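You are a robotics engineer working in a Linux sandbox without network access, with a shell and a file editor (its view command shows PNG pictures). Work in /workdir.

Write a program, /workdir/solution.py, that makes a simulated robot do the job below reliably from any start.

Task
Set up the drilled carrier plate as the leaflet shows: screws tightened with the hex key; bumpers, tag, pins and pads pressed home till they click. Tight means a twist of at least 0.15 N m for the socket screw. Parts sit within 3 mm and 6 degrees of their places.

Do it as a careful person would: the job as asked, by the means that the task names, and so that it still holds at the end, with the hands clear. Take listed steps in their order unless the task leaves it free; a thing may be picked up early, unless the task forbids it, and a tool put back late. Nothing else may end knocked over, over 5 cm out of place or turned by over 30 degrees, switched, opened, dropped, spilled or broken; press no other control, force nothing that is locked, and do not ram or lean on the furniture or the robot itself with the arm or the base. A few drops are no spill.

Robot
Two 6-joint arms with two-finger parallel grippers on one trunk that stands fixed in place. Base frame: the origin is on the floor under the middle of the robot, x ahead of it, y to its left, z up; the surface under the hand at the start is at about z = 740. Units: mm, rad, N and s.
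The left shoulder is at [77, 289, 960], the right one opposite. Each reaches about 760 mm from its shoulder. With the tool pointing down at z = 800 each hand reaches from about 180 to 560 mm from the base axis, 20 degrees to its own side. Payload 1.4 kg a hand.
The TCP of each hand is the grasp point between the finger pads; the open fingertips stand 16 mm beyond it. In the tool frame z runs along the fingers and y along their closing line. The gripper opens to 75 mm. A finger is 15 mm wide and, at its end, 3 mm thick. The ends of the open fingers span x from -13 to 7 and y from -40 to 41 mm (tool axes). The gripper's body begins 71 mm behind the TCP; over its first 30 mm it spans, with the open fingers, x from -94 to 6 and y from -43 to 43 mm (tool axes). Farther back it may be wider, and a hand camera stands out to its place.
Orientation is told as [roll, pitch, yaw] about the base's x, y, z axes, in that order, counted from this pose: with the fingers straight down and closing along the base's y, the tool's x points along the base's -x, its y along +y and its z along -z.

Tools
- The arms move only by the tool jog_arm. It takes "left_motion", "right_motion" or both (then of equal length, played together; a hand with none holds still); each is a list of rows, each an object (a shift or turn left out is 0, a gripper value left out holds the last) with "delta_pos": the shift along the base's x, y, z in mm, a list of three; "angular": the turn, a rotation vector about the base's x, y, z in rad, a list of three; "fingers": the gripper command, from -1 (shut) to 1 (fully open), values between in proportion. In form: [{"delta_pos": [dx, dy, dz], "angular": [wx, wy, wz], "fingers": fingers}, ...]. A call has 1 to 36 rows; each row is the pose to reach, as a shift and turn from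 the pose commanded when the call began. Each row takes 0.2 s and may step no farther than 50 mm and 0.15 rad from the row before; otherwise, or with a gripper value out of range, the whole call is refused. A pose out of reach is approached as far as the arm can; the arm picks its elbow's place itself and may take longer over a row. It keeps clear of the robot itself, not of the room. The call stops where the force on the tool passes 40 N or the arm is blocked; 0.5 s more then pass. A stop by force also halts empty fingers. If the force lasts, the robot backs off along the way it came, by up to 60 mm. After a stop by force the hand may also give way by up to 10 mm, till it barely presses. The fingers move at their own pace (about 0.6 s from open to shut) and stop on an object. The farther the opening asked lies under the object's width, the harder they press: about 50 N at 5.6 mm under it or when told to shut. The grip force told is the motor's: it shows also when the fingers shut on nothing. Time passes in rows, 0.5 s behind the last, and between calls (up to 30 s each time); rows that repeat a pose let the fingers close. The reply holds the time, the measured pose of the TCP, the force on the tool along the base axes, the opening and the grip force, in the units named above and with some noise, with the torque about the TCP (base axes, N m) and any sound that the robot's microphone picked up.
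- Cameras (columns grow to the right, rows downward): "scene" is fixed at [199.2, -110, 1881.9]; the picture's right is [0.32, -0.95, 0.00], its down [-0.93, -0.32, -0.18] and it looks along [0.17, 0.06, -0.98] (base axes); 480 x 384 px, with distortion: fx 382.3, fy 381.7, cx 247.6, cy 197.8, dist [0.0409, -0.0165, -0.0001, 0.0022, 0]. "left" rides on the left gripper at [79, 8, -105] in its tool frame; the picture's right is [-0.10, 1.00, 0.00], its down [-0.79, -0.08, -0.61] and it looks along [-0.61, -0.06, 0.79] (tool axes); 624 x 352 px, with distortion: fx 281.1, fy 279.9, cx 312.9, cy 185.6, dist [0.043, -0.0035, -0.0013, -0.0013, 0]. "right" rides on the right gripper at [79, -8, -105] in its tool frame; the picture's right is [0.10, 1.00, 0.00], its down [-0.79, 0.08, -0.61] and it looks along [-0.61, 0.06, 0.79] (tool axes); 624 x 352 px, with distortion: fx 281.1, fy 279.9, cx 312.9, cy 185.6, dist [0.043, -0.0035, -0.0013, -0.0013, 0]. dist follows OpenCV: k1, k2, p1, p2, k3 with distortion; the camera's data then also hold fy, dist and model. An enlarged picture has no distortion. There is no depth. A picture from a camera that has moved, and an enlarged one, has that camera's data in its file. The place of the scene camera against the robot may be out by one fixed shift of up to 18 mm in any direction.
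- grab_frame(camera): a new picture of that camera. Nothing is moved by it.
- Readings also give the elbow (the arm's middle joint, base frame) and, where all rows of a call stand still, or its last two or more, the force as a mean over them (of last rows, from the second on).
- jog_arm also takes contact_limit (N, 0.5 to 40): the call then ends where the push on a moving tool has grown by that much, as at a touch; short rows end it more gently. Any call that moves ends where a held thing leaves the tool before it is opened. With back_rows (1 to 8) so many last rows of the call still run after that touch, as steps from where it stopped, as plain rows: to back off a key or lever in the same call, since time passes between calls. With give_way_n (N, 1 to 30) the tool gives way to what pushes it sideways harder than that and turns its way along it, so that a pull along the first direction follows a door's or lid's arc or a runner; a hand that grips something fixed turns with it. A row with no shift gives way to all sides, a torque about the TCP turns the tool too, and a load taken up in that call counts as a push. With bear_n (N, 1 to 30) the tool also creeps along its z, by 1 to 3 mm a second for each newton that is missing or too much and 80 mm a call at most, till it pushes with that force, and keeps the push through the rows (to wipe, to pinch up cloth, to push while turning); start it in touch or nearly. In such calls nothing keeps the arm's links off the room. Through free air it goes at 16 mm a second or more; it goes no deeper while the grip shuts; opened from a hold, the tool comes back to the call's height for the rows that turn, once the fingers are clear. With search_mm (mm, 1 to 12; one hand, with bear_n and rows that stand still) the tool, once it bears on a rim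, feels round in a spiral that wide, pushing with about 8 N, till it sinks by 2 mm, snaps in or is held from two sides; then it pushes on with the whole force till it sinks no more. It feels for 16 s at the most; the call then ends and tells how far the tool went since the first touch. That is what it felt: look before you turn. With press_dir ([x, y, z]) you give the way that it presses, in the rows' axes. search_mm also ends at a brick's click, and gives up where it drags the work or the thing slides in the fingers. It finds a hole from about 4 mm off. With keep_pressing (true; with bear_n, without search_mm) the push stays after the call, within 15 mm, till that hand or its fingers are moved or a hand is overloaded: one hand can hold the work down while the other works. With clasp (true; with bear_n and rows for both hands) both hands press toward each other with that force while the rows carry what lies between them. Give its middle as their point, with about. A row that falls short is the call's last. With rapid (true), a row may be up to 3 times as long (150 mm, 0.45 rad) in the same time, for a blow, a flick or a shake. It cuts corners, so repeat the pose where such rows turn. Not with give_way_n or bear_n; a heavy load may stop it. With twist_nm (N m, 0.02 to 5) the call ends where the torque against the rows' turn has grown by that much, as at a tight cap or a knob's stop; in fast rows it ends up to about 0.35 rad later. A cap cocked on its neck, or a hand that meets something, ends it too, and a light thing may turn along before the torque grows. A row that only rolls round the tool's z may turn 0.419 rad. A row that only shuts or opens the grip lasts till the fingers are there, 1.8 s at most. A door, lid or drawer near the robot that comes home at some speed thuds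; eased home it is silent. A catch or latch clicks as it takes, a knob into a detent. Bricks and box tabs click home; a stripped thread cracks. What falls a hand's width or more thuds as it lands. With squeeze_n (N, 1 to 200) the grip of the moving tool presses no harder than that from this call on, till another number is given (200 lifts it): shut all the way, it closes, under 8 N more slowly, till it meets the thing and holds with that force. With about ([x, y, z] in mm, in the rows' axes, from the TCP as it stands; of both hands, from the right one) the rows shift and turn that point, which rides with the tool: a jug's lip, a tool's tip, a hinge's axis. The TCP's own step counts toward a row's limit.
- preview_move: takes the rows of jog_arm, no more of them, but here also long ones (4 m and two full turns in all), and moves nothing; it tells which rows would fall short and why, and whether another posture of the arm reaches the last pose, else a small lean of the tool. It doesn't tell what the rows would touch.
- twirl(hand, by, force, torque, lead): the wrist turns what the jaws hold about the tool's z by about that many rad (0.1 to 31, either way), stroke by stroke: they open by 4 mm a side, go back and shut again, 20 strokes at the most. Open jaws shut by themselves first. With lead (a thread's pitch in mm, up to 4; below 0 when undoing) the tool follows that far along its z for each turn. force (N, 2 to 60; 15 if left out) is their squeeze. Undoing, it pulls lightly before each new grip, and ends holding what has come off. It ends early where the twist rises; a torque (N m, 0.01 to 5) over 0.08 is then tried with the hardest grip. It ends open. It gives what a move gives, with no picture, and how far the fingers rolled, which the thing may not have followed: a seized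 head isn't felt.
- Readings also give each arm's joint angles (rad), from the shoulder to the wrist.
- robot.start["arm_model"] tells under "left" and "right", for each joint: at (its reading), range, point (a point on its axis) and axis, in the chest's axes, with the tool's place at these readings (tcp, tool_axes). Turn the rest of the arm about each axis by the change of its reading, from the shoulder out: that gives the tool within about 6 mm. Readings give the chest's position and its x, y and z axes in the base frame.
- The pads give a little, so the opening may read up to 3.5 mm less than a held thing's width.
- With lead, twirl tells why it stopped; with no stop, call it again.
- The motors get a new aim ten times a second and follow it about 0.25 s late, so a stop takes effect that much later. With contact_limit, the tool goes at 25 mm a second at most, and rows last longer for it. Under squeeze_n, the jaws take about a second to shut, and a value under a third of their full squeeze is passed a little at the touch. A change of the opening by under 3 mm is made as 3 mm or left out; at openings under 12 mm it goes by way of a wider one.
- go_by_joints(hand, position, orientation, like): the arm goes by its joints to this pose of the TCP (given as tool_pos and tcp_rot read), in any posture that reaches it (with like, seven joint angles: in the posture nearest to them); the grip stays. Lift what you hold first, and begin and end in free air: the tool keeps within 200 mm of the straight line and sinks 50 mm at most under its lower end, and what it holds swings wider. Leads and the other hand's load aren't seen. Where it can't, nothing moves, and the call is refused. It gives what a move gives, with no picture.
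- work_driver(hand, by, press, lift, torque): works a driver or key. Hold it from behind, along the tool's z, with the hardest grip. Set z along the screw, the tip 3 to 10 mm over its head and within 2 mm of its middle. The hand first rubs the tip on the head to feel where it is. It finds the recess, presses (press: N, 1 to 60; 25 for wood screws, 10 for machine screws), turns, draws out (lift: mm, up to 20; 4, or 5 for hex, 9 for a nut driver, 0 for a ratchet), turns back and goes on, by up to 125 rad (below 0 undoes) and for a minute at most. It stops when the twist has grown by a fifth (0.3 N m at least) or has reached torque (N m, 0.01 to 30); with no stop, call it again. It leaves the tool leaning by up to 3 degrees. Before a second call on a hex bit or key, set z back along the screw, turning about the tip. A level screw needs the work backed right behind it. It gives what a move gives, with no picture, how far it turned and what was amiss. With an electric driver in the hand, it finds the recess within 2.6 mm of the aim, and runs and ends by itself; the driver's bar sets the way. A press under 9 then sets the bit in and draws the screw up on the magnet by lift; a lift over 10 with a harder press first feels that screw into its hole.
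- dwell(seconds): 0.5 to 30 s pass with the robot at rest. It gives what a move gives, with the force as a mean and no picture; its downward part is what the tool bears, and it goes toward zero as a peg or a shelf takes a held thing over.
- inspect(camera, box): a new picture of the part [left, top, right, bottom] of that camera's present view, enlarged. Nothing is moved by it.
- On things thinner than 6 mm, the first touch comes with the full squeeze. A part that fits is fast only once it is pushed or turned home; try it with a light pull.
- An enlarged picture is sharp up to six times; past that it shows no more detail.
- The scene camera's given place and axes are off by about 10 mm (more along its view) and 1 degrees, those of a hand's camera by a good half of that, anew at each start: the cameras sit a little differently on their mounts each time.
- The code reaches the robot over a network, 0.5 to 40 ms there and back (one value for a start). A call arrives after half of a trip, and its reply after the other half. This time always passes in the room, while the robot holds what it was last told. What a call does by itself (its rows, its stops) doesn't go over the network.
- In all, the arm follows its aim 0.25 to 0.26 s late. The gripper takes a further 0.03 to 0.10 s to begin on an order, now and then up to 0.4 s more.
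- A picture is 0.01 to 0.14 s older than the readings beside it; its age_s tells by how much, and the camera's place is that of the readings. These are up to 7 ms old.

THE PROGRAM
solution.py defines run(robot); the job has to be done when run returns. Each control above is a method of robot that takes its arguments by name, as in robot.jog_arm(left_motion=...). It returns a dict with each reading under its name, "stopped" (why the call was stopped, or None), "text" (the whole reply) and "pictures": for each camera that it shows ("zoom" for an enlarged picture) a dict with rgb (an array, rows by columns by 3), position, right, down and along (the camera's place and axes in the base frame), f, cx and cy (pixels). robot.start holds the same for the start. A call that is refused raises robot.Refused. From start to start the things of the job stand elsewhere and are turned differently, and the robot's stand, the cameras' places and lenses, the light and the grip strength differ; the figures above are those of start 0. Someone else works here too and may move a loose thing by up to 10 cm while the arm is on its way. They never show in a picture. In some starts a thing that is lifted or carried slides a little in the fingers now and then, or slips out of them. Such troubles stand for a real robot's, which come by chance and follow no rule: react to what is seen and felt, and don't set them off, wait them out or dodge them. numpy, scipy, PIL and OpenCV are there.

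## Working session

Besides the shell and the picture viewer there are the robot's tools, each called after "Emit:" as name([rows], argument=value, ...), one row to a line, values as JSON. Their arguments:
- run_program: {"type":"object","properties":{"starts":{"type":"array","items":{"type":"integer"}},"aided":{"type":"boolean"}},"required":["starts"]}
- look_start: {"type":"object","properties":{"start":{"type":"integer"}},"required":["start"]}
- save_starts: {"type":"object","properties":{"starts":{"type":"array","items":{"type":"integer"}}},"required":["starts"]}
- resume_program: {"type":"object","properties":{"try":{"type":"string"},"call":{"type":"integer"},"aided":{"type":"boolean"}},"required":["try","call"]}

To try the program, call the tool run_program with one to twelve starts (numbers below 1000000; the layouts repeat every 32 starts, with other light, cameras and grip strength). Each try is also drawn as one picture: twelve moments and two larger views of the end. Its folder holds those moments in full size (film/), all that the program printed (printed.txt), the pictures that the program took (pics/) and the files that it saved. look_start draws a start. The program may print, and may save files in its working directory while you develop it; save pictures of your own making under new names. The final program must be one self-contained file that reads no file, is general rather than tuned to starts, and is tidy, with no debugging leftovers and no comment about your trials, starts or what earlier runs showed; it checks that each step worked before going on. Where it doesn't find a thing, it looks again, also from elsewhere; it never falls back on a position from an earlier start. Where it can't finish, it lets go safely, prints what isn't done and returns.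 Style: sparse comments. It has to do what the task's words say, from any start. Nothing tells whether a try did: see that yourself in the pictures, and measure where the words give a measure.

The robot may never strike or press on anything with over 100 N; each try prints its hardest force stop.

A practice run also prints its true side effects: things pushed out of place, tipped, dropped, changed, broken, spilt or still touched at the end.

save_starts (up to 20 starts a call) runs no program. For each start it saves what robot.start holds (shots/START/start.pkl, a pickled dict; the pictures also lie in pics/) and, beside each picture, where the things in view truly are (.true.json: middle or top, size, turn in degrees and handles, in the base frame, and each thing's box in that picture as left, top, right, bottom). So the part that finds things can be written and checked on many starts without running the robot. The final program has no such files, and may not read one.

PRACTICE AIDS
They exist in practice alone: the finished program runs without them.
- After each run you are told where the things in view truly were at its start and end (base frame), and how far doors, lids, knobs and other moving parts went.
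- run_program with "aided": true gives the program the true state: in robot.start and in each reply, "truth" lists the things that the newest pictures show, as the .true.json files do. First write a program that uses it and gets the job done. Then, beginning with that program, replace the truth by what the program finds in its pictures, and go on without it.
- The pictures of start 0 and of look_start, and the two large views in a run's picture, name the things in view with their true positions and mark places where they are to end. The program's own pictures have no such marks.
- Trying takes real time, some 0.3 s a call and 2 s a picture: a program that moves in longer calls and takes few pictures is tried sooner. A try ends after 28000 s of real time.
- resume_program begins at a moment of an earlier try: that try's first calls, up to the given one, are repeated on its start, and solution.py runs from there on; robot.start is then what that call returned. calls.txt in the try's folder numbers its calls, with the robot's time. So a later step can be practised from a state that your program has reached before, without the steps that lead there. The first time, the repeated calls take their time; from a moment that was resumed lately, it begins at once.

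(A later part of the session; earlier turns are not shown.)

```bash
cd /workdir; cat src/l_job.py
```

```text
# ---------------------------------------------------------------- the job

class Job(Screwer):
    def loose(self, *kinds):
        return [thing for thing in self.world.all(*kinds) if not thing.home]

    def search(self, spot):
        """Look again round the spot, and farther afield if need be, till every loose thing is accounted for."""
        world, views = self.world, []
        spot = np.r_[spot[:2], world.floor(spot[None])[0] + 10]
        for _ in range(3):
            views += self.look_at(spot, views)
        for thing in self.loose(KEY, *PARTS):
            if norm(thing.middle() - spot) < 160 and all(arm.held is not thing for arm in self.arms):
                fills = [colour_fill(world, view, thing.kind, thing.pose) for view in views if world.coverage(view, thing.middle()[None])[0]]
                if fills and max(fills) < 0.3:
                    world.things.remove(thing)
        world.find_missing(views)
        note('search', spot, [kind.name for kind in world.missing()], [(t.kind.name, t.middle(), t.fill) for t in self.loose(KEY, *PARTS) if norm(t.middle() - spot) < 160])
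        if world.missing() or not all(thing.sure for thing in self.loose(KEY, *PARTS) if norm(thing.middle() - spot) < 160):
            self.stock_take(views)

    def find_again(self, thing):
        if all(arm.held is not thing for arm in self.arms):
            self.world.things.remove(thing)
            self.search(thing.middle())

    def find_plate_again(self):
        world, views = self.world, []
        for _ in range(3):
            views += self.look_at(world.plate[:3, 3], views)
        found = find_plate(views)
        if found:
            moved = level(found.pose, PLATE_TOP) @ inv(world.plate)
            world.plate = moved @ world.plate
            for thing in world.all(*PARTS):
                thing.pose = moved @ thing.pose if thing.home else thing.pose
        world.things = [thing for thing in world.things if thing.kind is not BLOCK] + (world.find_fixture(views, BLOCK) or world.all(BLOCK))

    def recover(self, trouble):
        """Get the hands clear after a mishap and find out where things now are."""
        self.link.call('dwell', seconds=0.7)
        lost, spot = getattr(trouble, 'thing', None), None
        for arm in self.arms:
            if arm.has_lost():
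                lost, arm.held.pose, arm.held = arm.held, arm.pose() @ arm.grip, None
            if not arm.held and self.link.reply[arm.name + '_finger_force'] > 3:
                arm.fingers(min(75, arm.width() + 10))
            if isinstance(trouble, Stopped) and not is_parked(arm):
                spot = arm.pose()[:3, 3]
        for arm in sorted(self.arms, key=lambda arm: arm.held is not None):
            self.park(arm)
        for arm in self.arms:
            if arm.held and isinstance(trouble, Balked):
                self.put_aside(arm)
        if lost:
            spot = lost.middle()
            self.world.things.remove(lost)
            self.world.ghosts.append(lost)
            for seat in itertools.chain(*self.steps):
                seat.thing = None if seat.thing is lost else seat.thing
        if isinstance(trouble, Astray):
            self.find_plate_again()
        if spot is not None:
            self.search(spot)

    def persist(self, action, *arguments, tries=5):
        for _ in range(tries):
            try:
                action(*arguments)
                return True
            except (Trouble, ValueError, IndexError) as trouble:
                print(f'{trouble}')
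                note('trouble', trouble)
                with contextlib.suppress(Trouble):
                    self.recover(trouble)
        for arm in self.arms:
            if arm.held:
                self.put_aside(arm)
        return False

    def put_aside(self, arm):
        """Lay down what the hand holds."""
        thing, room = arm.held, Room(self.world, arm.held)
        legs, poses = [Leg(arm, inv(arm.grip), arm.span, 0)], resting_poses(self.world, room, thing.kind, thing.kind.lies)
        for overshoot in (0, -2, -5, -12):
            options = [option for pose in poses for option in setdowns(room, thing.kind, pose, legs, overshoot)]
            if options:
                tool = min(options, key=lambda option: option[0] + 0.03 * option[2][2, 3])[2]
                with contextlib.suppress(Trouble):
                    self.set_down(arm, shift(0, 0, -overshoot) @ tool @ arm.grip, tool)
                    thing.pose = shift(0, 0, overshoot) @ thing.pose
                return

    def follow_route(self, thing, legs):
        """Carry the thing along its legs; False if it comes to sit in the fingers otherwise than planned."""
        for leg in legs:
            if leg.aloft:
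                self.hand_over(thing, leg)
            elif leg.take is not None:
                if leg.before:
                    self.set_down(leg.before.arm, leg.leave @ inv(leg.before.grasp), leg.leave)
                self.pick(thing, leg)
            axis = np.outer((0, thing.kind.height), EZ)
            if norm(apply(leg.arm.grip, axis) - apply(inv(leg.grasp), axis), axis=1).max() > 3 + 0.03 * thing.kind.height:
                return False
        return True

    def clear_way(self, seat):
        """Move off a loose thing that lies on this seat or leaves the hands no room there."""
        others = [thing for thing in self.loose(*PARTS) if thing.kind is not seat.kind]
        gaps = [thing.shape.distance(apply(inv(thing.pose) @ seat.pose, seat.kind.cloud)).min() for thing in others]
        nearest = min(gaps, default=99)
        if nearest < 2 or nearest < 45 and not pickups(self.arms, Room(self.world, *self.loose(seat.kind)), seat.kind, seat.pose):
            self.draw_near(others[int(np.argmin(gaps))], False)

    def fetch(self, seats):
        """Get a part for one of these seats into a hand that can fit it; returns the arm, the seat and the tool pose there."""
        kind = seats[0].kind
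        if not self.loose(kind):
            self.stock_take([])
        for seat in seats:
            if not any(arm.held for arm in self.arms):
                self.clear_way(seat)
        for attempt in range(6):
            things = [arm.held for arm in self.arms if arm.held] or sorted(self.loose(kind), key=lambda thing: (
                -self.world.floor(thing.middle()[None])[0], min(norm(thing.middle() - base) for base in BASES.values())))
            thing, route = next(((thing, route) for thing in things for route in [plan_route(self.world, self.arms, thing, seats)] if route), (None, None))
            if route:
                _, legs, seat, tool = route
                note('=====', seat.name, kind.name, [(l.arm.name, l.aloft, l.width, round(np.degrees(angle(l.take[:3, 2], -EZ)))) for l in legs if l.take is not None], 'lean', np.degrees(angle(tool[:3, 2], -EZ)), route[0], 't', self.link.reply['t'])
                if self.follow_route(thing, legs):
                    return legs[-1].arm, seat, tool
            elif any(arm.held for arm in self.arms):
                self.put_aside(self.arms[self.arms[0].held is None])
            elif not any(self.draw_near(thing, attempt % 2 == 0) for thing in things):
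                break
        raise Trouble(f'no {kind.name} can be brought to its place')

    def draw_near(self, thing, rather_slide):
        """Move a thing that cannot be taken properly where it lies to a handier spot."""
        leg, slide = rough_pickup(self.world, self.arms, thing), None
        if thing.kind.height < 20 and thing.pose[2, 2] > 0.97 and (not leg or rather_slide and leg.cost > 3.5):
            slide = plan_drag(self.world, self.arms, thing)
        if slide:
            self.drag(thing, *slide)
        elif leg:
            note('=====', 'rough', thing.kind.name, [(leg.arm.name, False, round(leg.width), round(np.degrees(angle(leg.take[:3, 2], -EZ))))], 'lean', 0, 99 + leg.cost, 't', self.link.reply['t'])
            self.pick(thing, leg)
            self.put_aside(leg.arm)
        if leg or slide:
            self.find_again(thing)
        return bool(leg or slide)

    def fit_one(self, seats):
        seat, arm = next((seat for seat in seats if seat.thing), None), None
        if not seat:
            arm, seat, tool = self.fetch(seats)
            self.enter(arm, seat, tool)
            self.press(arm, seat, tool)
        self.confirm(seat, arm)

    def return_key(self, stand):
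        """Stand the key in its block again."""
        keys = [key for key in self.world.all(KEY) if all(arm.held is not key for arm in self.arms)]
        if not (keys and keys[0].pose[2, 2] > 0.98 and norm(apply(inv(stand.pose), keys[0].pose[:3, 3])) < 15):
            self.stand_key(self.fetch([stand])[0], stand)

    def use_key(self, stand, seats):
        """Tighten those of the screws that are not yet tight."""
        arm = next((arm for arm in self.arms if arm.held), None)
        if not arm:
            keys = self.world.all(KEY)
            if not keys or keys[0].pose[2, 2] < 0.97:
                self.return_key(stand)
            arm = self.take_key(self.world.all(KEY)[0], seats)
        for seat in seats:
            if not seat.tight:
                self.tighten(arm, seat)

    def tighten_screws(self, seats):
        seats = [seat for seat in seats if seat.done and self.persist(self.run_down, seat, tries=3)]
        keys, blocks = self.world.all(KEY), self.world.all(BLOCK)
        if seats and keys and blocks:
            stand = KeyStand(self.world, keys[0])
            self.persist(self.use_key, stand, seats)
            if not self.persist(self.return_key, stand):
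                print('Not done: the hex key is not back in its block.')

    def work(self):
        for step in self.steps:
            for kind in dict.fromkeys(seat.kind for seat in step):
                seats = [seat for seat in step if seat.kind is kind and not seat.done and (not seat.under or seat.under.done)]
                while seats:
                    if not self.persist(self.fit_one, seats):
                        seats.remove(next((seat for seat in seats if seat.thing), seats[0]))
                    seats = [seat for seat in seats if not seat.done]
                    note('hook', 'seat', self)
            if step[0].kind is SCREW:
                self.tighten_screws(step)
                note('hook', 'screws', self)

    def run(self):
        try:
            self.survey()
        except Trouble as trouble:
            print(f'Nothing is done: {trouble}.')
            return
        self.steps = make_steps(self.world)
        note('hook', 'survey', self)
        self.work()
        for arm in self.arms:
            self.persist(self.park, arm, tries=2)
        undone = [f'{seat.kind.name} at {seat.name}' for seat in itertools.chain(*self.steps) if not seat.done or seat.kind is SCREW and not seat.tight]
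        print('Not done: ' + ', '.join(undone) + '.' if undone else 'The plate is set up.')


def run(robot):
    Job(robot).run()
```

```bash
cd /workdir; cat src/g_plan.py
```

```text
# ---------------------------------------------------------------- room for the hands

class Room:
    """Height maps of all that stands about, widened by growing margins."""
    CELL, CORNER, SIZE = 2.0, np.array([-100.0, -900]), (620, 900)
    WIDENING = (1, 2, 3, 5, 7, 10, 14)

    def __init__(self, world, *without):
        top = np.full(self.SIZE, 1000, np.float32)
        low, high = world.bench.kind.corners.min(0), world.bench.kind.corners.max(0)
        self.fill(top, box(low[0] - 400, high[0], low[1] - 300, high[1] + 55, 0, 150), world.bench.pose, 600)
        self.fill(top, box(low[0] - 400, high[0], low[1] - 45, high[1] + 55, -1, 0), world.bench.pose, 600)
        self.fill(top, box(-100, 170, -450, 450, 0, 870), np.eye(4))
        for base in BASES.values():
            self.fill(top, prism(circle(*base[:2], 70, 8), 0, 1050), np.eye(4))
        for shape, pose in [(PLATE, world.plate)] + [(thing.shape, thing.pose) for thing in world.things if thing not in without]:
            for hull in shape.hulls:
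                self.fill(top, hull, pose)
        maps = []
        for step in range(1, self.WIDENING[-1] + 1):
            top = cv2.dilate(top, cv2.getStructuringElement(cv2.MORPH_CROSS if step % 2 == 0 else cv2.MORPH_RECT, (3, 3)))
            maps += [top] * (step in self.WIDENING)
        self.maps = np.array(maps).ravel()

    def fill(self, top, hull, pose, carve=0):
        P = apply(pose, hull)
        first, last = (np.clip(np.int32((corner[:2] - self.CORNER) // self.CELL + extra), 0, self.SIZE)
                       for corner, extra in ((P.min(0), 0), (P.max(0), 1)))
        x, y = (self.CORNER[i] + self.CELL * (np.arange(first[i], last[i], dtype=np.float32) + 0.5) for i in (0, 1))
        above, below = np.float32(P[:, 2].max()), np.float32(0)
        for a, b, c, d in np.float32(planes(P)):
            z = -d - a * x[:, None] - b * y
            z = z / c if abs(c) > 0.02 else 1e4 * (z - c * np.float32(P[:, 2].mean()) + 0.3)
            above, below = (np.minimum(above, z), below) if c >= -0.02 else (above, np.maximum(below, z))
        patch = top[first[0]:last[0], first[1]:last[1]]
        patch[...] = np.where(above > np.maximum(below, P[:, 2].min()), above if carve else np.maximum(above, patch), patch)

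    def lack(self, tools, cloud, ease=0):
        """How far each tool pose would have to rise for the cloud to be clear; ease asks for more room."""
        points, grade = cloud
        level = np.minimum(np.array([0, 1, 3])[grade] + (0, 1, 2, 4)[ease], len(self.WIDENING) - 1)
        air = np.array([(1.2, 2.5, 6), (1.2, 3.5, 10), (1.2, 5, 15), (18, 20, 24)], np.float32)[ease, grade]
        P = np.float32(tools[:, :3, :3]) @ points.T + np.float32(tools[:, :3, 3:])
        i, j = (np.int32((P[:, k] - self.CORNER[k]) / self.CELL).clip(0, self.SIZE[k] - 1) for k in (0, 1))
        return (self.maps.take((level * self.SIZE[0] + i) * self.SIZE[1] + j) + air - P[:, 2]).max(1, initial=-99)


def make_hand_points():
    hand = make_hand(0)
    fine, coarse = hand.surface(7), hand.surface(20)
    backs = np.linspace([(6, 3, 16), (0, 3, 16), (-6.5, 3, 16)], [(7, 8, -14), (-12, 8, -14), (-32, 8, -14)], 7).reshape(-1, 3)
    return np.float32(np.vstack([fine[(fine[:, 2] > -25) | (fine[:, 0] > 20)], coarse[(coarse[:, 2] <= -25) & (coarse[:, 0] <= 20)],
                                 backs, backs * (1, -1, 1)]))


HAND_POINTS = make_hand_points()


def hand_cloud(arm, width, loaded=False, stroke=0):
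    """Points on the hand and on what it holds, each with a grade of how much room it needs."""
    points = HAND_POINTS[(HAND_POINTS[:, 1] != 0) | (HAND_POINTS[:, 2] < -72)]
    inner = HAND_POINTS[(HAND_POINTS[:, 1] == 0) & (HAND_POINTS[:, 2] >= -72)]
    moving = np.sign(points[:, 1]) * ((points[:, 2] > -61) | (abs(points[:, 1]) == 31))
    points = np.vstack([points + np.outer(moving, EY) * width / 2,
                        *(inner + side * EY * w / 2 for side in (1, -1) for w in {width, width - stroke})])
    grade = np.int32(points[:, 2] < -5) + ((points[:, 2] < -45) & (points[:, 0] < 60))
    points = points * arm.mirror
    if loaded and arm.held:
        points = np.vstack([points, apply(arm.grip, arm.held.kind.cloud)])
    return np.float32(points), np.r_[grade, np.zeros(len(points) - len(grade), int)]


def reach_cost(arm, tools):
    """Infinite where a pose, or the way up from it, is out of reach; else the more, the nearer the joints' limits."""
    slack = arm.slack(tools)
    return np.where((slack > 0.13) & (arm.slack(shift(0, 0, 30) @ tools) > 0.05), 4 * np.maximum(0.42 - slack, 0), np.inf)


def pose_costs(arm, room, tools, widths, spare):
    """The cost of each tool pose (grasp by turn) with the fingers open by so much more than the grasp's width."""
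    costs = reach_cost(arm, tools)
    for width in np.unique(widths):
        cloud = hand_cloud(arm, min(width + spare, 75), stroke=spare)
        left = np.isfinite(costs) & (widths == width)[:, None]
        for ease, penalty in enumerate((np.inf, 1.2, 0.4)):
            tight = room.lack(tools[left], cloud, ease) > 0
            costs[left] += np.where(tight, penalty, 0)
            left[left] = ~tight
    return costs


# ---------------------------------------------------------------- grasps and routes

FINGER_FACE = planes(np.array([(6, 16), (-6.5, 16), (7, -71), (-92, -71), (-88, -48), (-32, -14)]))
# For each kind, where it can be held: the width there, the zone along its axis, and heights within the zone.
ZONES = {SCREW: ((13, 25, 33, (28.5, 30.5, 33)), (7.8, 0, 25, (4, 9, 15))),
         TAG: ((28, 10, 22, (13, 16, 20.5, 22.8)), (8, 0, 10, (0, 2))),
         BUMPER: ((28, 0, 18, (5, 7.5, 10, 13, 15.5)),),
         PAD: ((24, 0, 14, (4, 7.3, 9, 10.6, 12.5)),),
         THIN_PIN: ((20, 14.5, 54, (22, 34, 46)), (12, 55, 80, (66,))),
         THICK_PIN: ((24, 14.5, 54, (22, 34, 46)), (16, 55, 80, (66,))),
         SHORT_POST: ((20, 14.5, 44, (20, 29, 39)), (11.8, 1, 14.5, (5,))),
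         TALL_POST: ((20, 14.5, 64, (23, 40, 56)),),
         GUIDE: ((50, 0, 18, (5, 7.5, 10, 12.5, 15)), (42, 0, 18, (7.3, 8.8, 10.2))),
         KEY: ((72, KEY_LENGTH - 22, KEY_LENGTH, (KEY_LENGTH - 11,)), (16, KEY_LENGTH - 22, KEY_LENGTH, (KEY_LENGTH - 11,)))}


def off_finger(P):
    return (P[:, ::2] @ FINGER_FACE[:, :2].T + FINGER_FACE[:, 2]).max(1)


class Leg:
    """A stretch of a thing's route, in one hand. The grasp is the tool's pose in the thing's frame."""

    def __init__(self, arm, grasp, width, cost, take=None, before=None, leave=None, aloft=False):
        self.arm, self.grasp, self.width, self.cost = arm, grasp, width, cost
        self.take, self.before, self.leave, self.aloft, self.rough = take, before, leave, aloft, False

    def chain(self):
        return (self.before.chain() if self.before else []) + [self]


@functools.lru_cache
def grasps(kind):
    found, points = [], kind.shape.surface(2.5)
    for zone, (width, z0, z1, heights) in enumerate(ZONES[kind]):
        across = zone and not kind.round
        ahead = 8 * EX * (kind is GUIDE and not across)
        axis = np.outer(np.arange(z0 + 0.25, z1, 0.5), EZ) + ahead
        for height, lean, depth in itertools.product(heights, np.radians([*range(-180, 180, 15), 38, 50, 55]), (10, 13, 15.5) if kind is SCREW else (10,)):
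            R = rz(across * np.pi / 2) @ ry(-lean) @ DOWN
            grasp = frame(R, height * EZ + ahead - depth * R[:, 2])
            touch = 0.5 * np.sum(off_finger(apply(inv(grasp), axis)) < -0.3)
            body = apply(inv(grasp), points)
            if touch < 5 or body[:, 2].min() < -55 or (off_finger(body[abs(body[:, 1]) > width / 2 + 0.3]) < 1.8).any():
                continue
            if kind is GUIDE and across and height - 6 * np.cos(lean) - 6 * abs(np.sin(lean)) > 2.4:
                continue
            end_on = kind.round and kind.height > 50 and abs(unit(apply(grasp, (79, 0, -105)))[2]) > 0.975
            found.append(Leg(None, grasp, width, 3 * end_on + 0.12 * max(0, 14 - touch) * kind.round + 0.015 * abs(height - kind.shape.middle[2]) +
                             0.1 * (depth - 10) + (1.5 if across and kind is GUIDE else 0.3 * zone)))
    return found


def spins(count):
    return np.array([frame(rz(a)) for a in np.arange(count) * 2 * np.pi / count])


def stack(legs):
    return np.array([leg.grasp for leg in legs]), np.array([leg.width for leg in legs]), np.array([leg.cost for leg in legs])


def stances(arm, room, kind, pose, legs, spare, exact=False):
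    """For each leg, the cheapest tool pose at a thing in this pose, and its cost; exact keeps the grasp unturned."""
    grasp, widths, _ = stack(legs)
    if kind.round and abs(pose[2, 2]) < 0.97:
        grasp = np.array([frame(rz(heading(pose[2]) + np.pi / 2 - heading(M[:3, 1]))) @ M for M in grasp])
    tools = pose @ spins(24) @ grasp[:, None] if kind.round else pose @ grasp[:, None]
    if not kind.round and not exact:
        turned = np.diag([-1, -1, 1, 1]) @ grasp
        turned[:, 0, 3] += 16 * (kind is GUIDE) * (widths == 50)
        tools = np.concatenate([tools, pose @ turned[:, None]], 1)
    costs = pose_costs(arm, room, tools, widths, spare)
    costs += 1.6 * (1 + tools[..., 2, 2]) + 4 * np.maximum(-tools[..., 2, 0] - 0.55, 0) + 0.25 * (1 + tools[..., 0, 0])
    if abs(pose[2, 2]) < 0.9:
        costs += 6 * abs(tools[..., 2, 1])
    best = costs.argmin(1)
    return tools[np.arange(len(legs)), best], costs.min(1)


def pickups(arms, room, kind, pose, before=None, leave=None, cost=0):
    found = []
    for arm in arms:
        for option, tool, extra in zip(grasps(kind), *stances(arm, room, kind, pose, grasps(kind), 9)):
            if np.isfinite(extra):
                grasp = option.grasp if kind.round else inv(pose) @ tool
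                found.append(Leg(arm, grasp, option.width, cost + option.cost + extra, tool, before, leave))
    return found


def rough_pickup(world, arms, thing):
    """The best of many askew grasps, good enough to carry the thing to a handier spot."""
    kind, rng, count, options = thing.kind, np.random.default_rng(0), 30000, []
    bare, room, skin = Room(world, thing), Room(world), apply(thing.pose, kind.shape.surface(3))
    lying = kind.round and abs(thing.pose[2, 2]) < 0.97
    yaw, side, lean, depth, along, aside = rng.uniform((-np.pi, -0.3, -0.8, 7, -1, -4), (np.pi, 0.3, 1.05, 13.5, 1, 4), (count, 6)).T
    along = along * {THIN_PIN: 10, THICK_PIN: 10, TAG: 4}.get(kind, 0.4 * kind.height) + {SCREW: 21, TAG: 16.5, THIN_PIN: 38, THICK_PIN: 38}.get(kind, kind.height / 2)
    tools, spots = np.tile(np.eye(4), (count, 1, 1)), apply(thing.pose, np.outer(along, EZ))
    tools[:, :3, :3] = Rotation.from_euler('ZXY', np.c_[yaw, side, -lean]).as_matrix() @ DOWN
    tools[:, :3, 3] = spots - depth[:, None] * tools[:, :3, 2] + aside[:, None] * tools[:, :3, 0]
    closing = tools[:, :3, 1] @ thing.pose[:3, :3]
    faces = np.stack([closing * (1, 1, 0), closing * (0, 0, kind.height < 60)] if kind.round else [closing * e for e in np.eye(3)], 1)
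    faces = faces[np.arange(count), norm(faces, axis=2).argmax(1)]
    skews = np.arccos(np.minimum(norm(faces, axis=1), 1))
    for arm in arms:
        costs = reach_cost(arm, tools) + 3 * skews + 3 * abs(side) + abs(lean) + 0.15 * depth + 0.15 * abs(aside)
        chosen = np.flatnonzero(np.isfinite(costs) & (skews < (0.8 if lying or not kind.round else 0.2)) & (tools[:, 2, 3] > TABLE))
        chosen = chosen[bare.lack(tools[chosen], (sparse_cloud(arm, 20), np.zeros(len(sparse_cloud(arm, 20)), int))) <= 0]
        for i in chosen[np.argsort(costs[chosen])][:400]:
            P = apply(inv(tools[i]), skin)
            across = np.r_[P[off_finger(P) < 0, 1], 0]
            width, tools[i] = np.ptp(across), tools[i] @ shift(0, (across.max() + across.min()) / 2, 0)
            if 6 < width < 66 and P[:, 2].min() > -55 and max(room.lack(tools[i:i + 1], hand_cloud(arm, min(width + 12, 75)))[0],
                                                              bare.lack(tools[i:i + 1], hand_cloud(arm, width + 9, stroke=12))[0]) <= 0:
                squared = shift(spots[i]) @ frame(swing(thing.pose[:3, :3] @ faces[i], tools[i, :3, 1])) @ shift(-spots[i]) @ thing.pose
                options.append(Leg(arm, inv(squared) @ tools[i], width, costs[i], tools[i]))
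                options[-1].rough = True
                break
    return min(options, key=lambda leg: leg.cost, default=None)


def plan_drag(world, arms, thing):
    """How the shut fingertips, behind a low thing or on it, can slide it to where it can be gripped: the arm, its pose, and the shift."""
    kind, room, rng, count, options = thing.kind, Room(world, thing), np.random.default_rng(0), 5000, []
    corners = apply(thing.pose, kind.corners)
    outline = np.float32(np.c_[corners[:, :2], np.full(len(corners), corners[:, 2].min() + 4)])
    top, floor = np.r_[thing.middle()[:2], corners[:, 2].max()], world.floor(thing.middle()[None])
    for bearing in np.arange(16) * np.pi / 8:
        for length in (40, 65, 95, 130, 170):
            move = rz(bearing) @ EX * length
            way = np.array([shift(s * move) for s in np.linspace(0.15, 1.1, 12)])
            if (room.lack(way, (outline, np.zeros(len(outline), int))).max() > 0 or world.floor(top + move[None]) != floor
                    or world.inside(top + move) < 40):
                break
            if min(norm((top + move - arm.base)[:2]) for arm in arms) < 690:
                costs = [min([np.inf] + [leg.cost for leg in pickups(arms, room, kind, shift(s * move) @ thing.pose)]) for s in (0.75, 1)]
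                options += [(1.5 * max(costs) + length / 40, move)] * bool(np.isfinite(max(costs)))
    full, found = Room(world), []
    for (cost, move), arm in itertools.product(sorted(options, key=lambda option: option[0]), arms):
        if cost + 0.5 > min([np.inf] + [option[0] for option in found]):
            break
        rear = ((top - corners) @ unit(move)).max()
        turn, lean, roll, beyond = rng.uniform((-0.75, 0.2, -2, -8), (0.75, 1.1, 2, 28), (count, 4)).T
        R = Rotation.from_euler('ZYZ', np.c_[heading(top - arm.base) + turn, -lean, roll]).as_matrix() @ DOWN
        tips, hook = box(-6.5, 6, -3, 3, 16, 16) @ R.transpose(0, 2, 1), beyond > 0
        spots = top - np.outer(np.where(hook, rear + beyond, 0.5 * rear), unit(move)) - np.outer(hook, 8 * EZ)
        tools = np.tile(np.eye(4), (count, 1, 1))
        tools[:, :3, :3], tools[:, :3, 3] = R, spots - np.c_[tips.mean(1)[:, :2], tips[..., 2].min(1)]
        costs = cost + 2 * lean + np.where(hook, 0.05 * beyond, 8) + np.maximum(reach_cost(arm, tools), reach_cost(arm, shift(move) @ tools))
        for place, s in [(full, 0)] + [(room, s) for s in np.linspace(0, 1.15, 8)]:
            good = np.isfinite(costs) & (hook | (place is room))
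            costs[good] += np.where(place.lack(shift(s * move - 3 * EZ * (place is room)) @ tools[good], hand_cloud(arm, 0)) > 0, np.inf, 0)
        best = costs.argmin()
        found += [(costs[best], arm, tools[best], move + 7 * hook[best] * unit(move))] * bool(np.isfinite(costs[best]))
    return min(found, key=lambda option: option[0])[1:] if found else None


def setdowns(room, kind, pose, legs, overshoot=0):
    """The legs that can put the thing in this pose, each as (cost, leg, tool pose)."""
    found = []
    for arm in dict.fromkeys(leg.arm for leg in legs):
        own = [leg for leg in legs if leg.arm is arm]
        tools, costs = stances(arm, room, kind, shift(0, 0, -overshoot) @ pose, own, 7, True)
        found += [(leg.cost + extra, leg, tool) for leg, tool, extra in zip(own, shift(0, 0, overshoot) @ tools, costs)]
    return sorted((option for option in found if np.isfinite(option[0])), key=lambda option: option[0])


def resting_poses(world, room, kind, tilts):
    """Poses in which the thing can rest, at these tilts, on free spots between the arms."""
    spots, radius = np.mgrid[240:560:10, -260:261:10, 0:1].reshape(3, -1).T * 1.0, kind.shape.radius
    floors = world.floor(spots[:, None] + np.c_[circle(0, 0, radius + 6, 8), np.zeros(8)])
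    spots[:, 2] = floors[:, 0]
    rings = np.vstack([prism(circle(0, 0, r, 12), 2, 2)[::2] for r in (0.4 * radius, radius)])
    free = room.lack(np.array([shift(spot) for spot in spots]), (np.float32(rings), np.full(24, 2)), 1) < 10
    spots, poses = spots[free & (np.ptp(floors, axis=1) == 0) & (world.inside(spots) > radius + 15)], []
    for _ in range(5):
        if len(spots):
            spot = spots[np.argmin(norm(spots[:, :2] - (370, 0), axis=1) + 4 * spots[:, 2] * (kind.stub > 0))]
            spots = spots[norm(spots - spot, axis=1) > 60]
            for tilt in tilts:
                lift = -((kind.corners - kind.shape.middle) @ ry(tilt)[2]).min()
                poses += [shift(spot + lift * EZ) @ spin @ frame(ry(tilt)) @ shift(-kind.shape.middle)
                          for spin in spins(1 if kind.round and np.sin(tilt) < 0.01 else 8)]
    return poses


def relays(world, arms, room, kind, legs):
    """The legs that follow from setting the thing down on a free spot."""
    return [further for pose in resting_poses(world, room, kind, [0]) for cost, leg, tool in setdowns(room, kind, pose, legs)[:1]
            for further in pickups(arms, room, kind, pose, leg, tool, cost + 2)]


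def meetings(kind):
    """Poses between the arms in which a thing can change hands, by direction of its axis and turn about it."""
    k = np.arange(40) + 0.5
    axes = [frame(rz(2.4 * i) @ ry(np.arccos(1 - i / 20))) for i in k]
    return np.array([shift(x, 0, z) @ R @ spins(8) @ shift(-kind.shape.middle * EZ) for x, z in ((340, 1000), (430, 960)) for R in axes])


def meeting_costs(arm, room, poses, legs):
    tools = poses @ stack(legs)[0][:, None, None]
    slack = np.minimum(arm.slack(tools), arm.slack(tools @ shift(0, 0, -45)) + 0.1)
    wrist = (tools @ (-44, 0, -166, 1))[..., :3]
    good = (slack > 0.25) & (wrist[..., 1] * np.sign(arm.base[1]) > 45) & (wrist[..., 2] > 930) & (wrist[..., 0] > 200)
    good &= (tools @ (90, 0, -120, 1))[..., 2] > 890
    looks_up = 0.79 * tools[..., 2, 2] - 0.61 * tools[..., 2, 0]
    return np.float32(np.where(good, 2 * np.maximum(0.6 - slack, 0) + 0.8 * (1 + looks_up), np.inf))


def handovers(arms, room, kind, legs, options):
    """The legs that follow from passing the thing to the other hand, which takes it by one of the options."""
    poses, found = meetings(kind), []
    for giver, taker in (arms, arms[::-1]):
        given = sorted((leg for leg in legs if leg.arm is giver), key=lambda leg: leg.cost)[:40]
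        if not given or not options[taker]:
            continue
        give, take = meeting_costs(giver, room, poses, given), meeting_costs(taker, room, poses, options[taker])
        turns = np.arange(0, 8, 1 if kind.round else 4)
        for option, costs in zip(options[taker], take):
            total = give[:, None] + np.stack([np.roll(costs, -turn, 1) for turn in turns])
            cheapest = total.min((2, 3)) + stack(given)[2][:, None]
            best = None
            for g, t in zip(*np.unravel_index(np.argsort(cheapest, axis=None), cheapest.shape)):
                if cheapest[g, t] >= (best[0] if best else np.inf):
                    break
                apart = hands_apart(given[g], taker, option, turns[t])
                cost = cheapest[g, t] + 0.3 * max(0, 9 - apart)
                if apart > 3 and (not best or cost < best[0]):
                    best = cost, g, t
            if best:
                cost, g, t = best
                pose = poses[np.unravel_index(total[g, t].argmin(), costs.shape)]
                grasp = spins(8)[turns[t]] @ option.grasp
                found.append(Leg(taker, grasp, option.width, cost + option.cost + 3, pose @ grasp, given[g], pose @ given[g].grasp, True))
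    return found


def hands_apart(first, taker, second, turn):
    """The clearance between two hands on one thing, each part way open."""
    relative = inv(first.grasp) @ frame(rz(turn * np.pi / 4)) @ second.grasp
    if norm(relative[:3, 3]) < 9:
        return 0
    least = np.inf
    for a, b, M, arm in ((first, second, relative, taker), (second, first, inv(relative), first.arm)):
        for spare in (0, 9):
            least = min(least, make_hand(a.width + 9 - spare).distance(apply(M, sparse_cloud(arm, b.width + spare)) * arm.mirror * (1, -1, 1)).min())
            if least < 3:
                return least
    return least


@functools.lru_cache(50)
def sparse_cloud(arm, width):
    points = hand_cloud(arm, width)[0]
    return points[np.unique(points // np.where(points[:, 2:] > -5, 1, np.where(points[:, 2:] > -45, 9, 30)), axis=0, return_index=True)[1]]


def plan_route(world, arms, thing, seats):
    """The cheapest way to bring the thing into one of the seats: its legs, the seat, and the last tool pose."""
    kind, room = thing.kind, Room(world, thing)
    held = [Leg(arm, inv(arm.grip), arm.span, 0) for arm in arms if arm.held is thing]
    legs, ends = held or pickups(arms, room, kind, thing.pose), []
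    for depth in range(3):
        for seat in seats:
            ends += [(cost + 3.5 * angle(tool[:3, 2], -EZ) ** 3, leg.chain(), seat, tool)
                     for cost, leg, tool in setdowns(room, kind, seat.pose, legs, -1.5 if legs is held else 2.5)]
        best = min(ends, key=lambda end: end[0], default=None)
        if depth == 2 or best and (depth or best[0] < 3.8):
            return best
        further = relays(world, arms, room, kind, legs) if legs and kind in (GUIDE, BUMPER, PAD) and depth < 2 else []
        if not further and depth < 2:
            options = {}
            for arm in arms:
                own = [Leg(arm, option.grasp, option.width, option.cost) for option in grasps(kind)]
                options[arm] = [leg for seat in seats for _, leg, _ in setdowns(room, kind, seat.pose, own, 2.5)[:14]]
                options[arm] += [leg for leg in own if depth == 0 and round(12 * angle(leg.grasp[:3, 2], EZ) / np.pi) % 3 == 0]
            further = handovers(arms, room, kind, legs, options)
        legs = further


class Seat:
    """Where a part belongs: its pose there, how far above that it first meets its counterpart, and the seat it rests on."""

    def __init__(self, world, name, kind, x, y, z, entry, yaw=0.0, under=None):
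        self.world, self.name, self.kind, self.entry, self.under = world, name, kind, entry, under
        self.local, self.thing = frame(rz(yaw), (x, y, z)), None
        self.clicked = self.done = self.tight = False
        self.started = max(entry - 8, 0.5 * entry + 0.5)
        self.landmarks = Shape().add_shape(under.landmarks, np.eye(4)).add_shape(under.kind.shape, under.local) if under else PLATE

    def below(self):
        return [self.under.thing, *self.under.below()] if self.under else []

    @property
    def root(self):
        return self.world.plate

    @property
    def pose(self):
        return self.root @ self.local


class KeyStand(Seat):
    """The key's place in its block."""

    def __init__(self, world, key):
        local = inv(world.all(BLOCK)[0].pose) @ key.pose
        super().__init__(world, 'the key block', KEY, 0, 0, BLOCK.height - KEY.stub, KEY.stub, heading(local[:3, 0]))
        self.landmarks, self.upright = BLOCK.shape, self.local

    def adapt(self, arm):
        """Turn and lean this place a little if the hand that holds the key needs it; False if nothing brings it within reach."""
        axis, mouth = np.cross(EZ, unit(apply(inv(self.root), arm.base) * (1, 1, 0))), shift(0, 0, BLOCK.height)
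        room, options = Room(self.world, arm.held), []
        for flip, turn, lean in itertools.product((0, np.pi), (0, 0.15, -0.15, 0.3, -0.3), (0, 0.03, 0.06, 0.1, -0.03, -0.06)):
            local = mouth @ frame(rot(lean * axis)) @ inv(mouth) @ self.upright @ frame(rz(flip + turn))
            tools = np.array([self.root @ local @ shift(0, 0, z) @ inv(arm.grip) for z in (3, self.entry + 13)])
            if arm.slack(tools).min() > 0.03 and room.lack(tools, hand_cloud(arm, 75)).max() <= 0:
                options.append((min(arm.slack(tools).min(), 0.22) - abs(lean) - 0.15 * abs(turn) - 0.04 * flip, local))
        self.local = max(options, key=lambda option: option[0])[1] if options else self.upright
        return bool(options)

    @property
    def root(self):
        return self.world.all(BLOCK)[0].pose


def make_steps(world):
    """The leaflet's steps, each a list of seats."""
    def hole(name, kind, depth):
        return Seat(world, name, kind, *HOLES[name][:2], -depth, depth)

    guides = [Seat(world, name, GUIDE, 0, side * 124, 0, 11, side * np.pi / 2) for name, side in (('left', 1), ('right', -1))]
    posts = [hole(name, kind, 14.5) for name, kind in (('D', SHORT_POST), ('E', SHORT_POST), ('A', TALL_POST), ('C', TALL_POST))]
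    return [guides,
            [Seat(world, guide.name, SCREW, *HOLES[guide.name][:2], -0.5, 17.5, under=guide) for guide in guides],
            [hole('tag', TAG, 10)] + [Seat(world, f'corner {i + 1}', BUMPER, x, y, 0, 13) for i, (x, y) in enumerate(STUDS)],
            [hole('thin', THIN_PIN, 14.5), hole('thick', THICK_PIN, 14.5)],
            posts,
            [Seat(world, post.name, PAD, *post.local[:2, 3], post.kind.height - 22.5, 8, under=post) for post in posts]]
```

```bash
cd /workdir; cat src/k_screws.py
```

```text
# ---------------------------------------------------------------- the screws

PITCH, SCREW_TRAVEL, SOCKET_DEPTH, TIGHT = 1.25, 6.5, 4.0, 0.3


def widest_turn(arm, room, pivot, grasp, cloud):
    """The first and last angle of the longest clockwise turn about the pivot's z that the arm can make with this grasp."""
    tools = pivot @ spins(72) @ grasp
    good = (arm.slack(tools) > 0.12) & (arm.slack(shift(0, 0, 20) @ tools) > 0.04)
    good[good] = room.lack(tools[good], cloud) <= 0
    runs = [np.argmin(np.r_[np.roll(good[::-1], i + 1), False]) for i in range(72)]
    first = int(np.argmax(runs))
    return first * np.pi / 36, (first - runs[first] + 1) * np.pi / 36


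def head_grasp(lean):
    """A grasp of a screw's head that keeps the fingers above its underside."""
    R = ry(-lean) @ DOWN
    return frame(R, (-6.25 * max(0, 1 - lean / 0.7), 0, 27.3) - R @ (6, 0, 16))


def turning(arm, pivot, grasp, first, last, sink=0.0):
    """Joint angles that turn the hand about the pivot's z, sinking by so much."""
    return [arm.solve(pivot @ frame(rz(first + s * (last - first)), (0, 0, -s * sink)) @ grasp)
            for s in np.linspace(0, 1, int(abs(last - first) / 0.1) + 2)[1:]]


def key_grasp(lean):
    """A grasp of the key's handle by its ends; a leaning hand holds it deeper, which keeps the tip in view."""
    R = ry(-lean) @ DOWN
    return frame(R, (KEY_LENGTH - 11 - 21 * lean ** 2) * EZ - R @ (-1.5, 0, 7.5))


def key_tool(arm, seat, turn, place):
    return seat.pose @ frame(rz(turn), place) @ inv(arm.grip)


def lookout(arm, room, seat, turn):
    """The tool pose with the key short of its seat and beside it, from where the camera sees both, and how good that is."""
    over, options = key_tool(arm, seat, turn, (seat.entry + 13) * EZ), []
    back = rz(heading((over @ arm.eye - seat.pose)[:3, 3]))
    for short, aside in itertools.product((12, 22, 32, 0), (11, -11)):
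        M = shift(back @ (short, aside, 0)) @ over
        _, down, along = apply(inv(M @ arm.eye) @ seat.pose, seat.entry * EZ)
        worth = min(arm.slack(M), 0.15) + min(down / along + 0.56, 0) - 0.02 * max(0, room.lack(M[None], hand_cloud(arm, 72, True))[0])
        options.append((M, worth - 0.0005 * abs(short - 12)))
    return max(options, key=lambda option: option[1])


def corner_angle(view, top):
    """The angle, about the middle of this head's top, of a corner of its socket: the dark reaches farthest out there."""
    ring = np.c_[np.cos(np.arange(120) * np.pi / 60), np.sin(np.arange(120) * np.pi / 60), np.zeros(120)]
    points = np.linspace(2.95, 3.45, 6)[:, None, None] * ring - 0.3 * EZ
    light = np.log(view.sample(view.project(apply(inv(view.pose) @ top, points))).mean((0, 2)) + 8)
    return -np.angle(-np.fft.rfft(light)[6]) / 6


def socket(screw_seat):
    x, y, z = screw_seat.local[:3, 3]
    return Seat(screw_seat.world, f'the {screw_seat.name} screw', KEY, x, y, z + SCREW.height - SOCKET_DEPTH, SOCKET_DEPTH, under=screw_seat)


class Screwer(Fitter):
    def screw_height(self, arm, seat, doubt):
        """Look how high the screw stands over the place where its thread takes."""
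        screw = seat.thing
        views = [arm.look() for _ in range(int(doubt > 1))] + [arm.look(around(seat.under.thing, seat.under.pose, 3 + doubt))]
        self.align(arm, seat, views, doubt)
        found = fit(screw.shape, screw.pose, [(views[-1], views[-1].pose)], [0.2, 0.2, doubt, 0.004, 0.004, 1e-3], screw.pose @ shift(0, 0, 29),
                    self.world.blockers(screw), colour='black')
        note('view', views[-1], 'screw', 'screw', found.pose)
        note('screw', found.score, found.count, apply(inv(seat.pose) @ found.pose, (0, 0, 29)) - (0, 0, 29))
        if found.score < 0.3:
            raise Trouble(f'the {seat.name} screw is not seen in its hole')
        return apply(inv(seat.pose), found.pose[:3, 3])[2]

    def stroke(self, arm, screw, grasp, first, span):
        """Pinch the head lightly, turn it, let go and turn back."""
        pivot, sink = screw.pose, span * PITCH / (2 * np.pi)
        arm.line(pivot @ frame(rz(first)) @ grasp, step=8)
        arm.settle(pivot @ frame(rz(first)) @ grasp, 1.4, (0, 0, 14), 2)
        note('at head', apply(inv(pivot) @ arm.pose() @ inv(grasp), (0, 0, 30)) - (0, 0, 30))
        arm.fingers(0, 6)
        note('pinched', arm.width(), self.link.reply[arm.name + '_finger_force'])
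        with contextlib.suppress(Stopped):
            arm.follow(turning(arm, pivot, grasp, first, first - span, sink), learn=0, press=1.0, turn=0.14)
        note('turned', apply(inv(pivot) @ arm.pose() @ inv(grasp), (0, 0, 30)) - (0, 0, 30), arm.width())
        arm.follow([arm.goal], learn=0, width=27)
        reached = first - span + wrap(heading((inv(pivot) @ arm.pose() @ inv(grasp))[:3, 0]) - first + span)
        arm.follow(turning(arm, shift(0, 0, 1.5) @ pivot, grasp, reached, first), turn=0.14)

    def run_down(self, seat):
        """Spin the screw in by hand until a last quarter turn is left for the key."""
        screw, room, options = seat.thing, Room(self.world, seat.thing), []
        for arm, lean in itertools.product(self.arms, np.radians([5, 15, 25, 35, 45])):
            first, last = widest_turn(arm, room, seat.pose @ shift(0, 0, -SCREW_TRAVEL), head_grasp(lean), hand_cloud(arm, 27, stroke=14))
            options.append((min(first - last, 3.4) - 0.5 * lean, arm, head_grasp(lean), first, last))
        _, arm, grasp, first, last = max(options, key=lambda option: option[0])
        span = min(first - last, 3.4)
        first = (first + last + span) / 2
        note('run down', arm.name, np.degrees([angle(grasp[:3, 2], -EZ), first, span]))
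        if span < 0.5:
            raise Trouble(f'there is no room to turn the {seat.name} screw')
        self.travel(arm, shift(0, 0, 14) @ screw.pose @ frame(rz(first)) @ grasp, 27)
        self.screw_height(arm, seat, 2.5)
        arm.line(shift(0, 0, 3) @ screw.pose @ frame(rz(first)) @ grasp, step=8)
        start = self.screw_height(arm, seat, 1.0)
        bias = start if abs(start) < 0.9 else 0
        gaps, patience = [SCREW_TRAVEL + start - bias], int(9 / span) + 2
        while gaps[-1] > 0.35 and (len(gaps) < patience or gaps[-patience] - gaps[-1] > 0.3):
            self.stroke(arm, screw, grasp, first, min(span, 2 * np.pi * (gaps[-1] - 0.2) / PITCH))
            gaps.append(SCREW_TRAVEL + self.screw_height(arm, seat, 1.0) - bias)
            screw.pose = seat.pose @ shift(0, 0, gaps[-1] - SCREW_TRAVEL)
        self.rise(arm)
        note('gaps', np.array(gaps))
        if gaps[-1] > 1.3:
            raise Trouble(f'the {seat.name} screw does not run in')
        seat.local = inv(seat.root) @ screw.pose

    def take_key(self, key, seats):
        """Draw the key from its block, in the grasp that leaves most room to turn it on the screws."""
        room, options = Room(self.world, key), []
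        for arm, lean, flip in itertools.product(self.arms, np.radians([10, 18, 26, 33, 39, 45, 49, 53]), spins(2)):
            grasp = key_grasp(lean)
            take = key.pose @ flip @ grasp
            cost = pose_costs(arm, room, take[None, None], np.array([72]), 3)[0, 0] + reach_cost(arm, shift(0, 0, 12) @ take)
            if np.isfinite(cost):
                spans = [np.subtract(*widest_turn(arm, room, socket(seat).pose, grasp, hand_cloud(arm, 72))) for seat in seats]
                cost += 5 * (arm.slack(shift(0, 0, 50) @ shift(8 * unit(key.pose[:3, 3] - arm.base)) @ take) < 0.05)
                options.append((min(*spans, 1.8) + 3 * min(*spans, 1.3) - 0.2 * cost - lean - 4.5 * max(0, lean - 0.7), Leg(arm, grasp, 72, cost, take)))
        if not options:
            raise Trouble('the hex key is out of reach')
        leg = max(options, key=lambda option: option[0])[1]
        note('key', leg.arm.name, np.degrees(angle(leg.take[:3, 2], -EZ)))
        self.pick(key, leg)
        key.home = False
        self.rise(leg.arm)
        return leg.arm

    def socket_angle(self, arm, seat):
        screw = seat.under
        view = arm.look(apply(screw.pose, box(-9, 9, -9, 9, 25, 33)))
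        found = fit(SCREW.shape, screw.pose, [(view, view.pose)], [0.4, 0.4, 0.4, 1e-3, 1e-3, 1e-3], screw.pose @ shift(0, 0, 29),
                    self.world.blockers(screw.thing, arm.held), colour='black')
        note('view', view, 'socket', 'screw', found.pose)
        note('socket', found.score, np.degrees(corner_angle(view, found.pose @ shift(0, 0, SCREW.height))) % 60)
        return corner_angle(view, found.pose @ shift(0, 0, SCREW.height))

    def land_key(self, arm, seat, turn, aim, wiggle):
        """Set the tip down, always coming from the same side so that the joints' play tells alike; wiggle it, or else just go deeper."""
        up, down = aim + (seat.entry + 4.5) * EZ, aim + (seat.entry - 1.5) * EZ
        aside = 4 * np.cross(EZ, unit(apply(inv(seat.pose), arm.base)))
        lifted = self.offset(arm, seat) * (1, 1, 0) + up * EZ
        arm.follow([arm.solve(key_tool(arm, seat, turn, place)) for place in (lifted, up + aside, up)], learn=0, step=5, rest=2)
        note('hover', self.offset(arm, seat), aim)
        arm.line(key_tool(arm, seat, turn, down), learn=0, step=3)
        note('touch', self.offset(arm, seat))
        if wiggle:
            path = [arm.solve(key_tool(arm, seat, turn + step * wiggle, down)) for step in (0, 0.5, 1, -0.5, -1, 0)]
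            arm.follow([q for i, q in enumerate(path) if i % 5 == 0 or joint_slack(q) > 0.02], learn=0, press=3, turn=0.08, step=6, rest=2)
        else:
            arm.line(key_tool(arm, seat, turn, down - 10 * EZ), learn=0, step=4, rest=2)
        note('wiggled', self.offset(arm, seat))

    def peck(self, arm, seat, turn, rim, spread, wiggle=0.0):
        """Get the key's tip into its hole. It first lands on the rim: where it rests on top, a picture tells exactly where it is."""
        def sight_line():
            return unit(self.offset(arm, seat) - (inv(seat.pose) @ arm.pose() @ arm.eye)[:3, 3])

        goals = [rim * EY, 0 * EY, 0 * EY] + [spread * rz(2.1 * i + i // 3) @ EX for i in range(6)]
        goals, lead = [rz(heading(sight_line())) @ goal for goal in goals], np.zeros(3)
        for attempt in range(8):
            self.land_key(arm, seat, turn, goals[0] + lead, wiggle)
            place = self.offset(arm, seat)
            sunk = seat.entry - place[2]
            if sunk > (2.2 if attempt else 3.5) and norm(place[:2]) < 4 if wiggle else sunk > 6:
                return True
            lead = lead - 0.8 * np.clip(place - goals[0], -3, 3) * (1, 1, 0)
            seen = self.sight(arm, seat, 1.0)
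            slide = sight_line() * np.clip(seat.entry - self.offset(arm, seat)[2], -4, 4) / sight_line()[2]
            arm.grip = shift((inv(arm.pose()) @ seat.pose)[:3, :3] @ slide) @ arm.grip
            note('peck', attempt, goals[0], self.offset(arm, seat), 'slide', slide)
            if wiggle and attempt and seen and norm(self.offset(arm, seat)[:2]) < 0.65:
                return True
            if not attempt or norm((self.offset(arm, seat) - goals[0])[:2]) < 0.6 * spread:
                goals = goals[1:]
        return False

    def twist_on(self, arm):
        return self.link.reply[arm.name + '_torque'][2]

    def move_key(self, arm, seat, turn, place, press):
        """Turn the key about its shaft to this angle, with its tip going to this place."""
        start = inv(seat.pose) @ arm.pose(arm.goal) @ arm.grip
        start[:3, 3] = self.offset(arm, seat)
        path = [arm.solve(seat.pose @ between(start, frame(rz(turn), place), s) @ inv(arm.grip)) for s in (1 / 3, 2 / 3, 1)]
        arm.follow(path, learn=0, press=press, turn=0.1, rest=2)
        note('turn', np.degrees(turn), self.offset(arm, seat), np.array(place), np.array(self.link.reply[arm.name + '_torque']), np.array(self.link.reply[arm.name + '_wrist_force']), self.link.heard)

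    def turn_key(self, arm, seat, turn, last):
        """Turn the key till the screw is tight or the arm can go no farther; a tip that rests in the socket's mouth drops in on the way.
        Returns the angle reached, whether the key went in, and whether the screw is tight."""
        firm, engaged = 0, False
        for _ in range(40):
            place, torque = self.offset(arm, seat), self.twist_on(arm)
            if norm(place[:2]) > 4.5 or not -4.5 < place[2] < seat.entry + (-1.2 if engaged else 1.5):
                break
            firm, engaged = (firm + 1) * (torque > TIGHT - 0.03 * (firm > 0)), engaged or place[2] < seat.entry - 2.2
            step = np.clip((TIGHT + 0.08 - torque) / 1.3, 0.02, min(0.26 if engaged else 0.17, max(turn - last, 0.05)))
            if firm > 1 or turn <= last - 0.04 * (torque > 0.18) or arm.slack(key_tool(arm, seat, turn - step, place)) < 0.02:
                break
            turn -= step
            self.move_key(arm, seat, turn, place * (0.8, 0.8, 1), 4)
        return turn, engaged, firm > 1

    def draw_key(self, arm, seat, turn):
        """Ease the key back till it is slack in the socket, and lift it out; returns the angle it is left at."""
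        for count, pull in enumerate((0, 1, 2, 2, 3, 3, 4, 4, 5, 6, 7, 8, 10, 12)):
            place = self.offset(arm, seat)
            if place[2] > seat.entry + 1.5:
                break
            turn += np.clip(self.twist_on(arm) / 4, -0.03, 0.06) + 0.02 * (-1) ** count * (count > 2)
            self.move_key(arm, seat, turn, place * (0.8, 0.8, 1) + 2.5 * EZ, -pull)
        arm.line(key_tool(arm, seat, turn, (seat.entry + 14) * EZ), step=6, learn=0)
        note('out', self.offset(arm, seat))
        return turn

    def tighten(self, arm, screw_seat):
        """Set the key in the screw and turn it, setting it again as often as needed, till the twist is high enough."""
        seat, room, misses = socket(screw_seat), Room(self.world, arm.held), 0
        first, last = widest_turn(arm, room, seat.pose, inv(arm.grip), hand_cloud(arm, 72))
        first = min(first, (first + last) / 2 + 1.3) + 0.04
        note('tighten', np.degrees([first, last]))
        watch = max(np.linspace(first, last, 9), key=lambda turn: lookout(arm, room, seat, turn)[1])
        self.travel(arm, lookout(arm, room, seat, watch)[0])
        for _ in range(10):
            self.get_bearings(arm, seat)
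            turn, engaged = first - (first - self.socket_angle(arm, seat)) % (np.pi / 3), False
            arm.line(key_tool(arm, seat, turn, (seat.entry + 9) * EZ))
            if abs(turn - watch) > 0.3:
                self.sight(arm, seat, 1.5)
            if self.peck(arm, seat, turn, 3.5, 0.9 + 0.2 * misses, min(0.1 + 0.08 * misses, 0.3)):
                turn, engaged, screw_seat.tight = self.turn_key(arm, seat, turn, last)
            turn, misses = self.draw_key(arm, seat, turn), misses + (not engaged)
            if screw_seat.tight:
                self.sight(arm, seat, 2.0)
                return
            if misses > 3:
                break
            arm.line(lookout(arm, room, seat, watch)[0])
        raise Trouble(f'the key does not get {seat.name} tight')

    def stand_key(self, arm, stand):
        """Lower the key into its block and let it go."""
        if not stand.adapt(arm):
            raise Balked('the key block cannot be reached with this hold')
        self.travel(arm, lookout(arm, Room(self.world, arm.held), stand, 0)[0])
        self.get_bearings(arm, stand)
        stand.adapt(arm)
        arm.line(key_tool(arm, stand, 0, (stand.entry + 9) * EZ))
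        if not self.peck(arm, stand, 0, 8, 2):
            arm.line(key_tool(arm, stand, 0, (stand.entry + 14) * EZ), step=6, learn=0)
            raise Astray('the hex key does not find the hole in its block')
        place = self.offset(arm, stand) * (0.7, 0.7, 0)
        for press in (0, 1, 2):
            arm.line(key_tool(arm, stand, 0.05 * (-1) ** press * press, place), step=6, learn=0, press=press)
            note('lowered', self.offset(arm, stand))
            if self.offset(arm, stand)[2] < 5:
                break
        if self.offset(arm, stand)[2] > 15:
            raise Trouble('the hex key does not go down into its block')
        key = arm.held
        key.pose, key.home = shift(0, 0, -self.offset(arm, stand)[2]) @ arm.pose() @ arm.grip, True
        self.let_go(arm)
        self.rise(arm, 30)
        self.examine(arm, key, 4.0)
```

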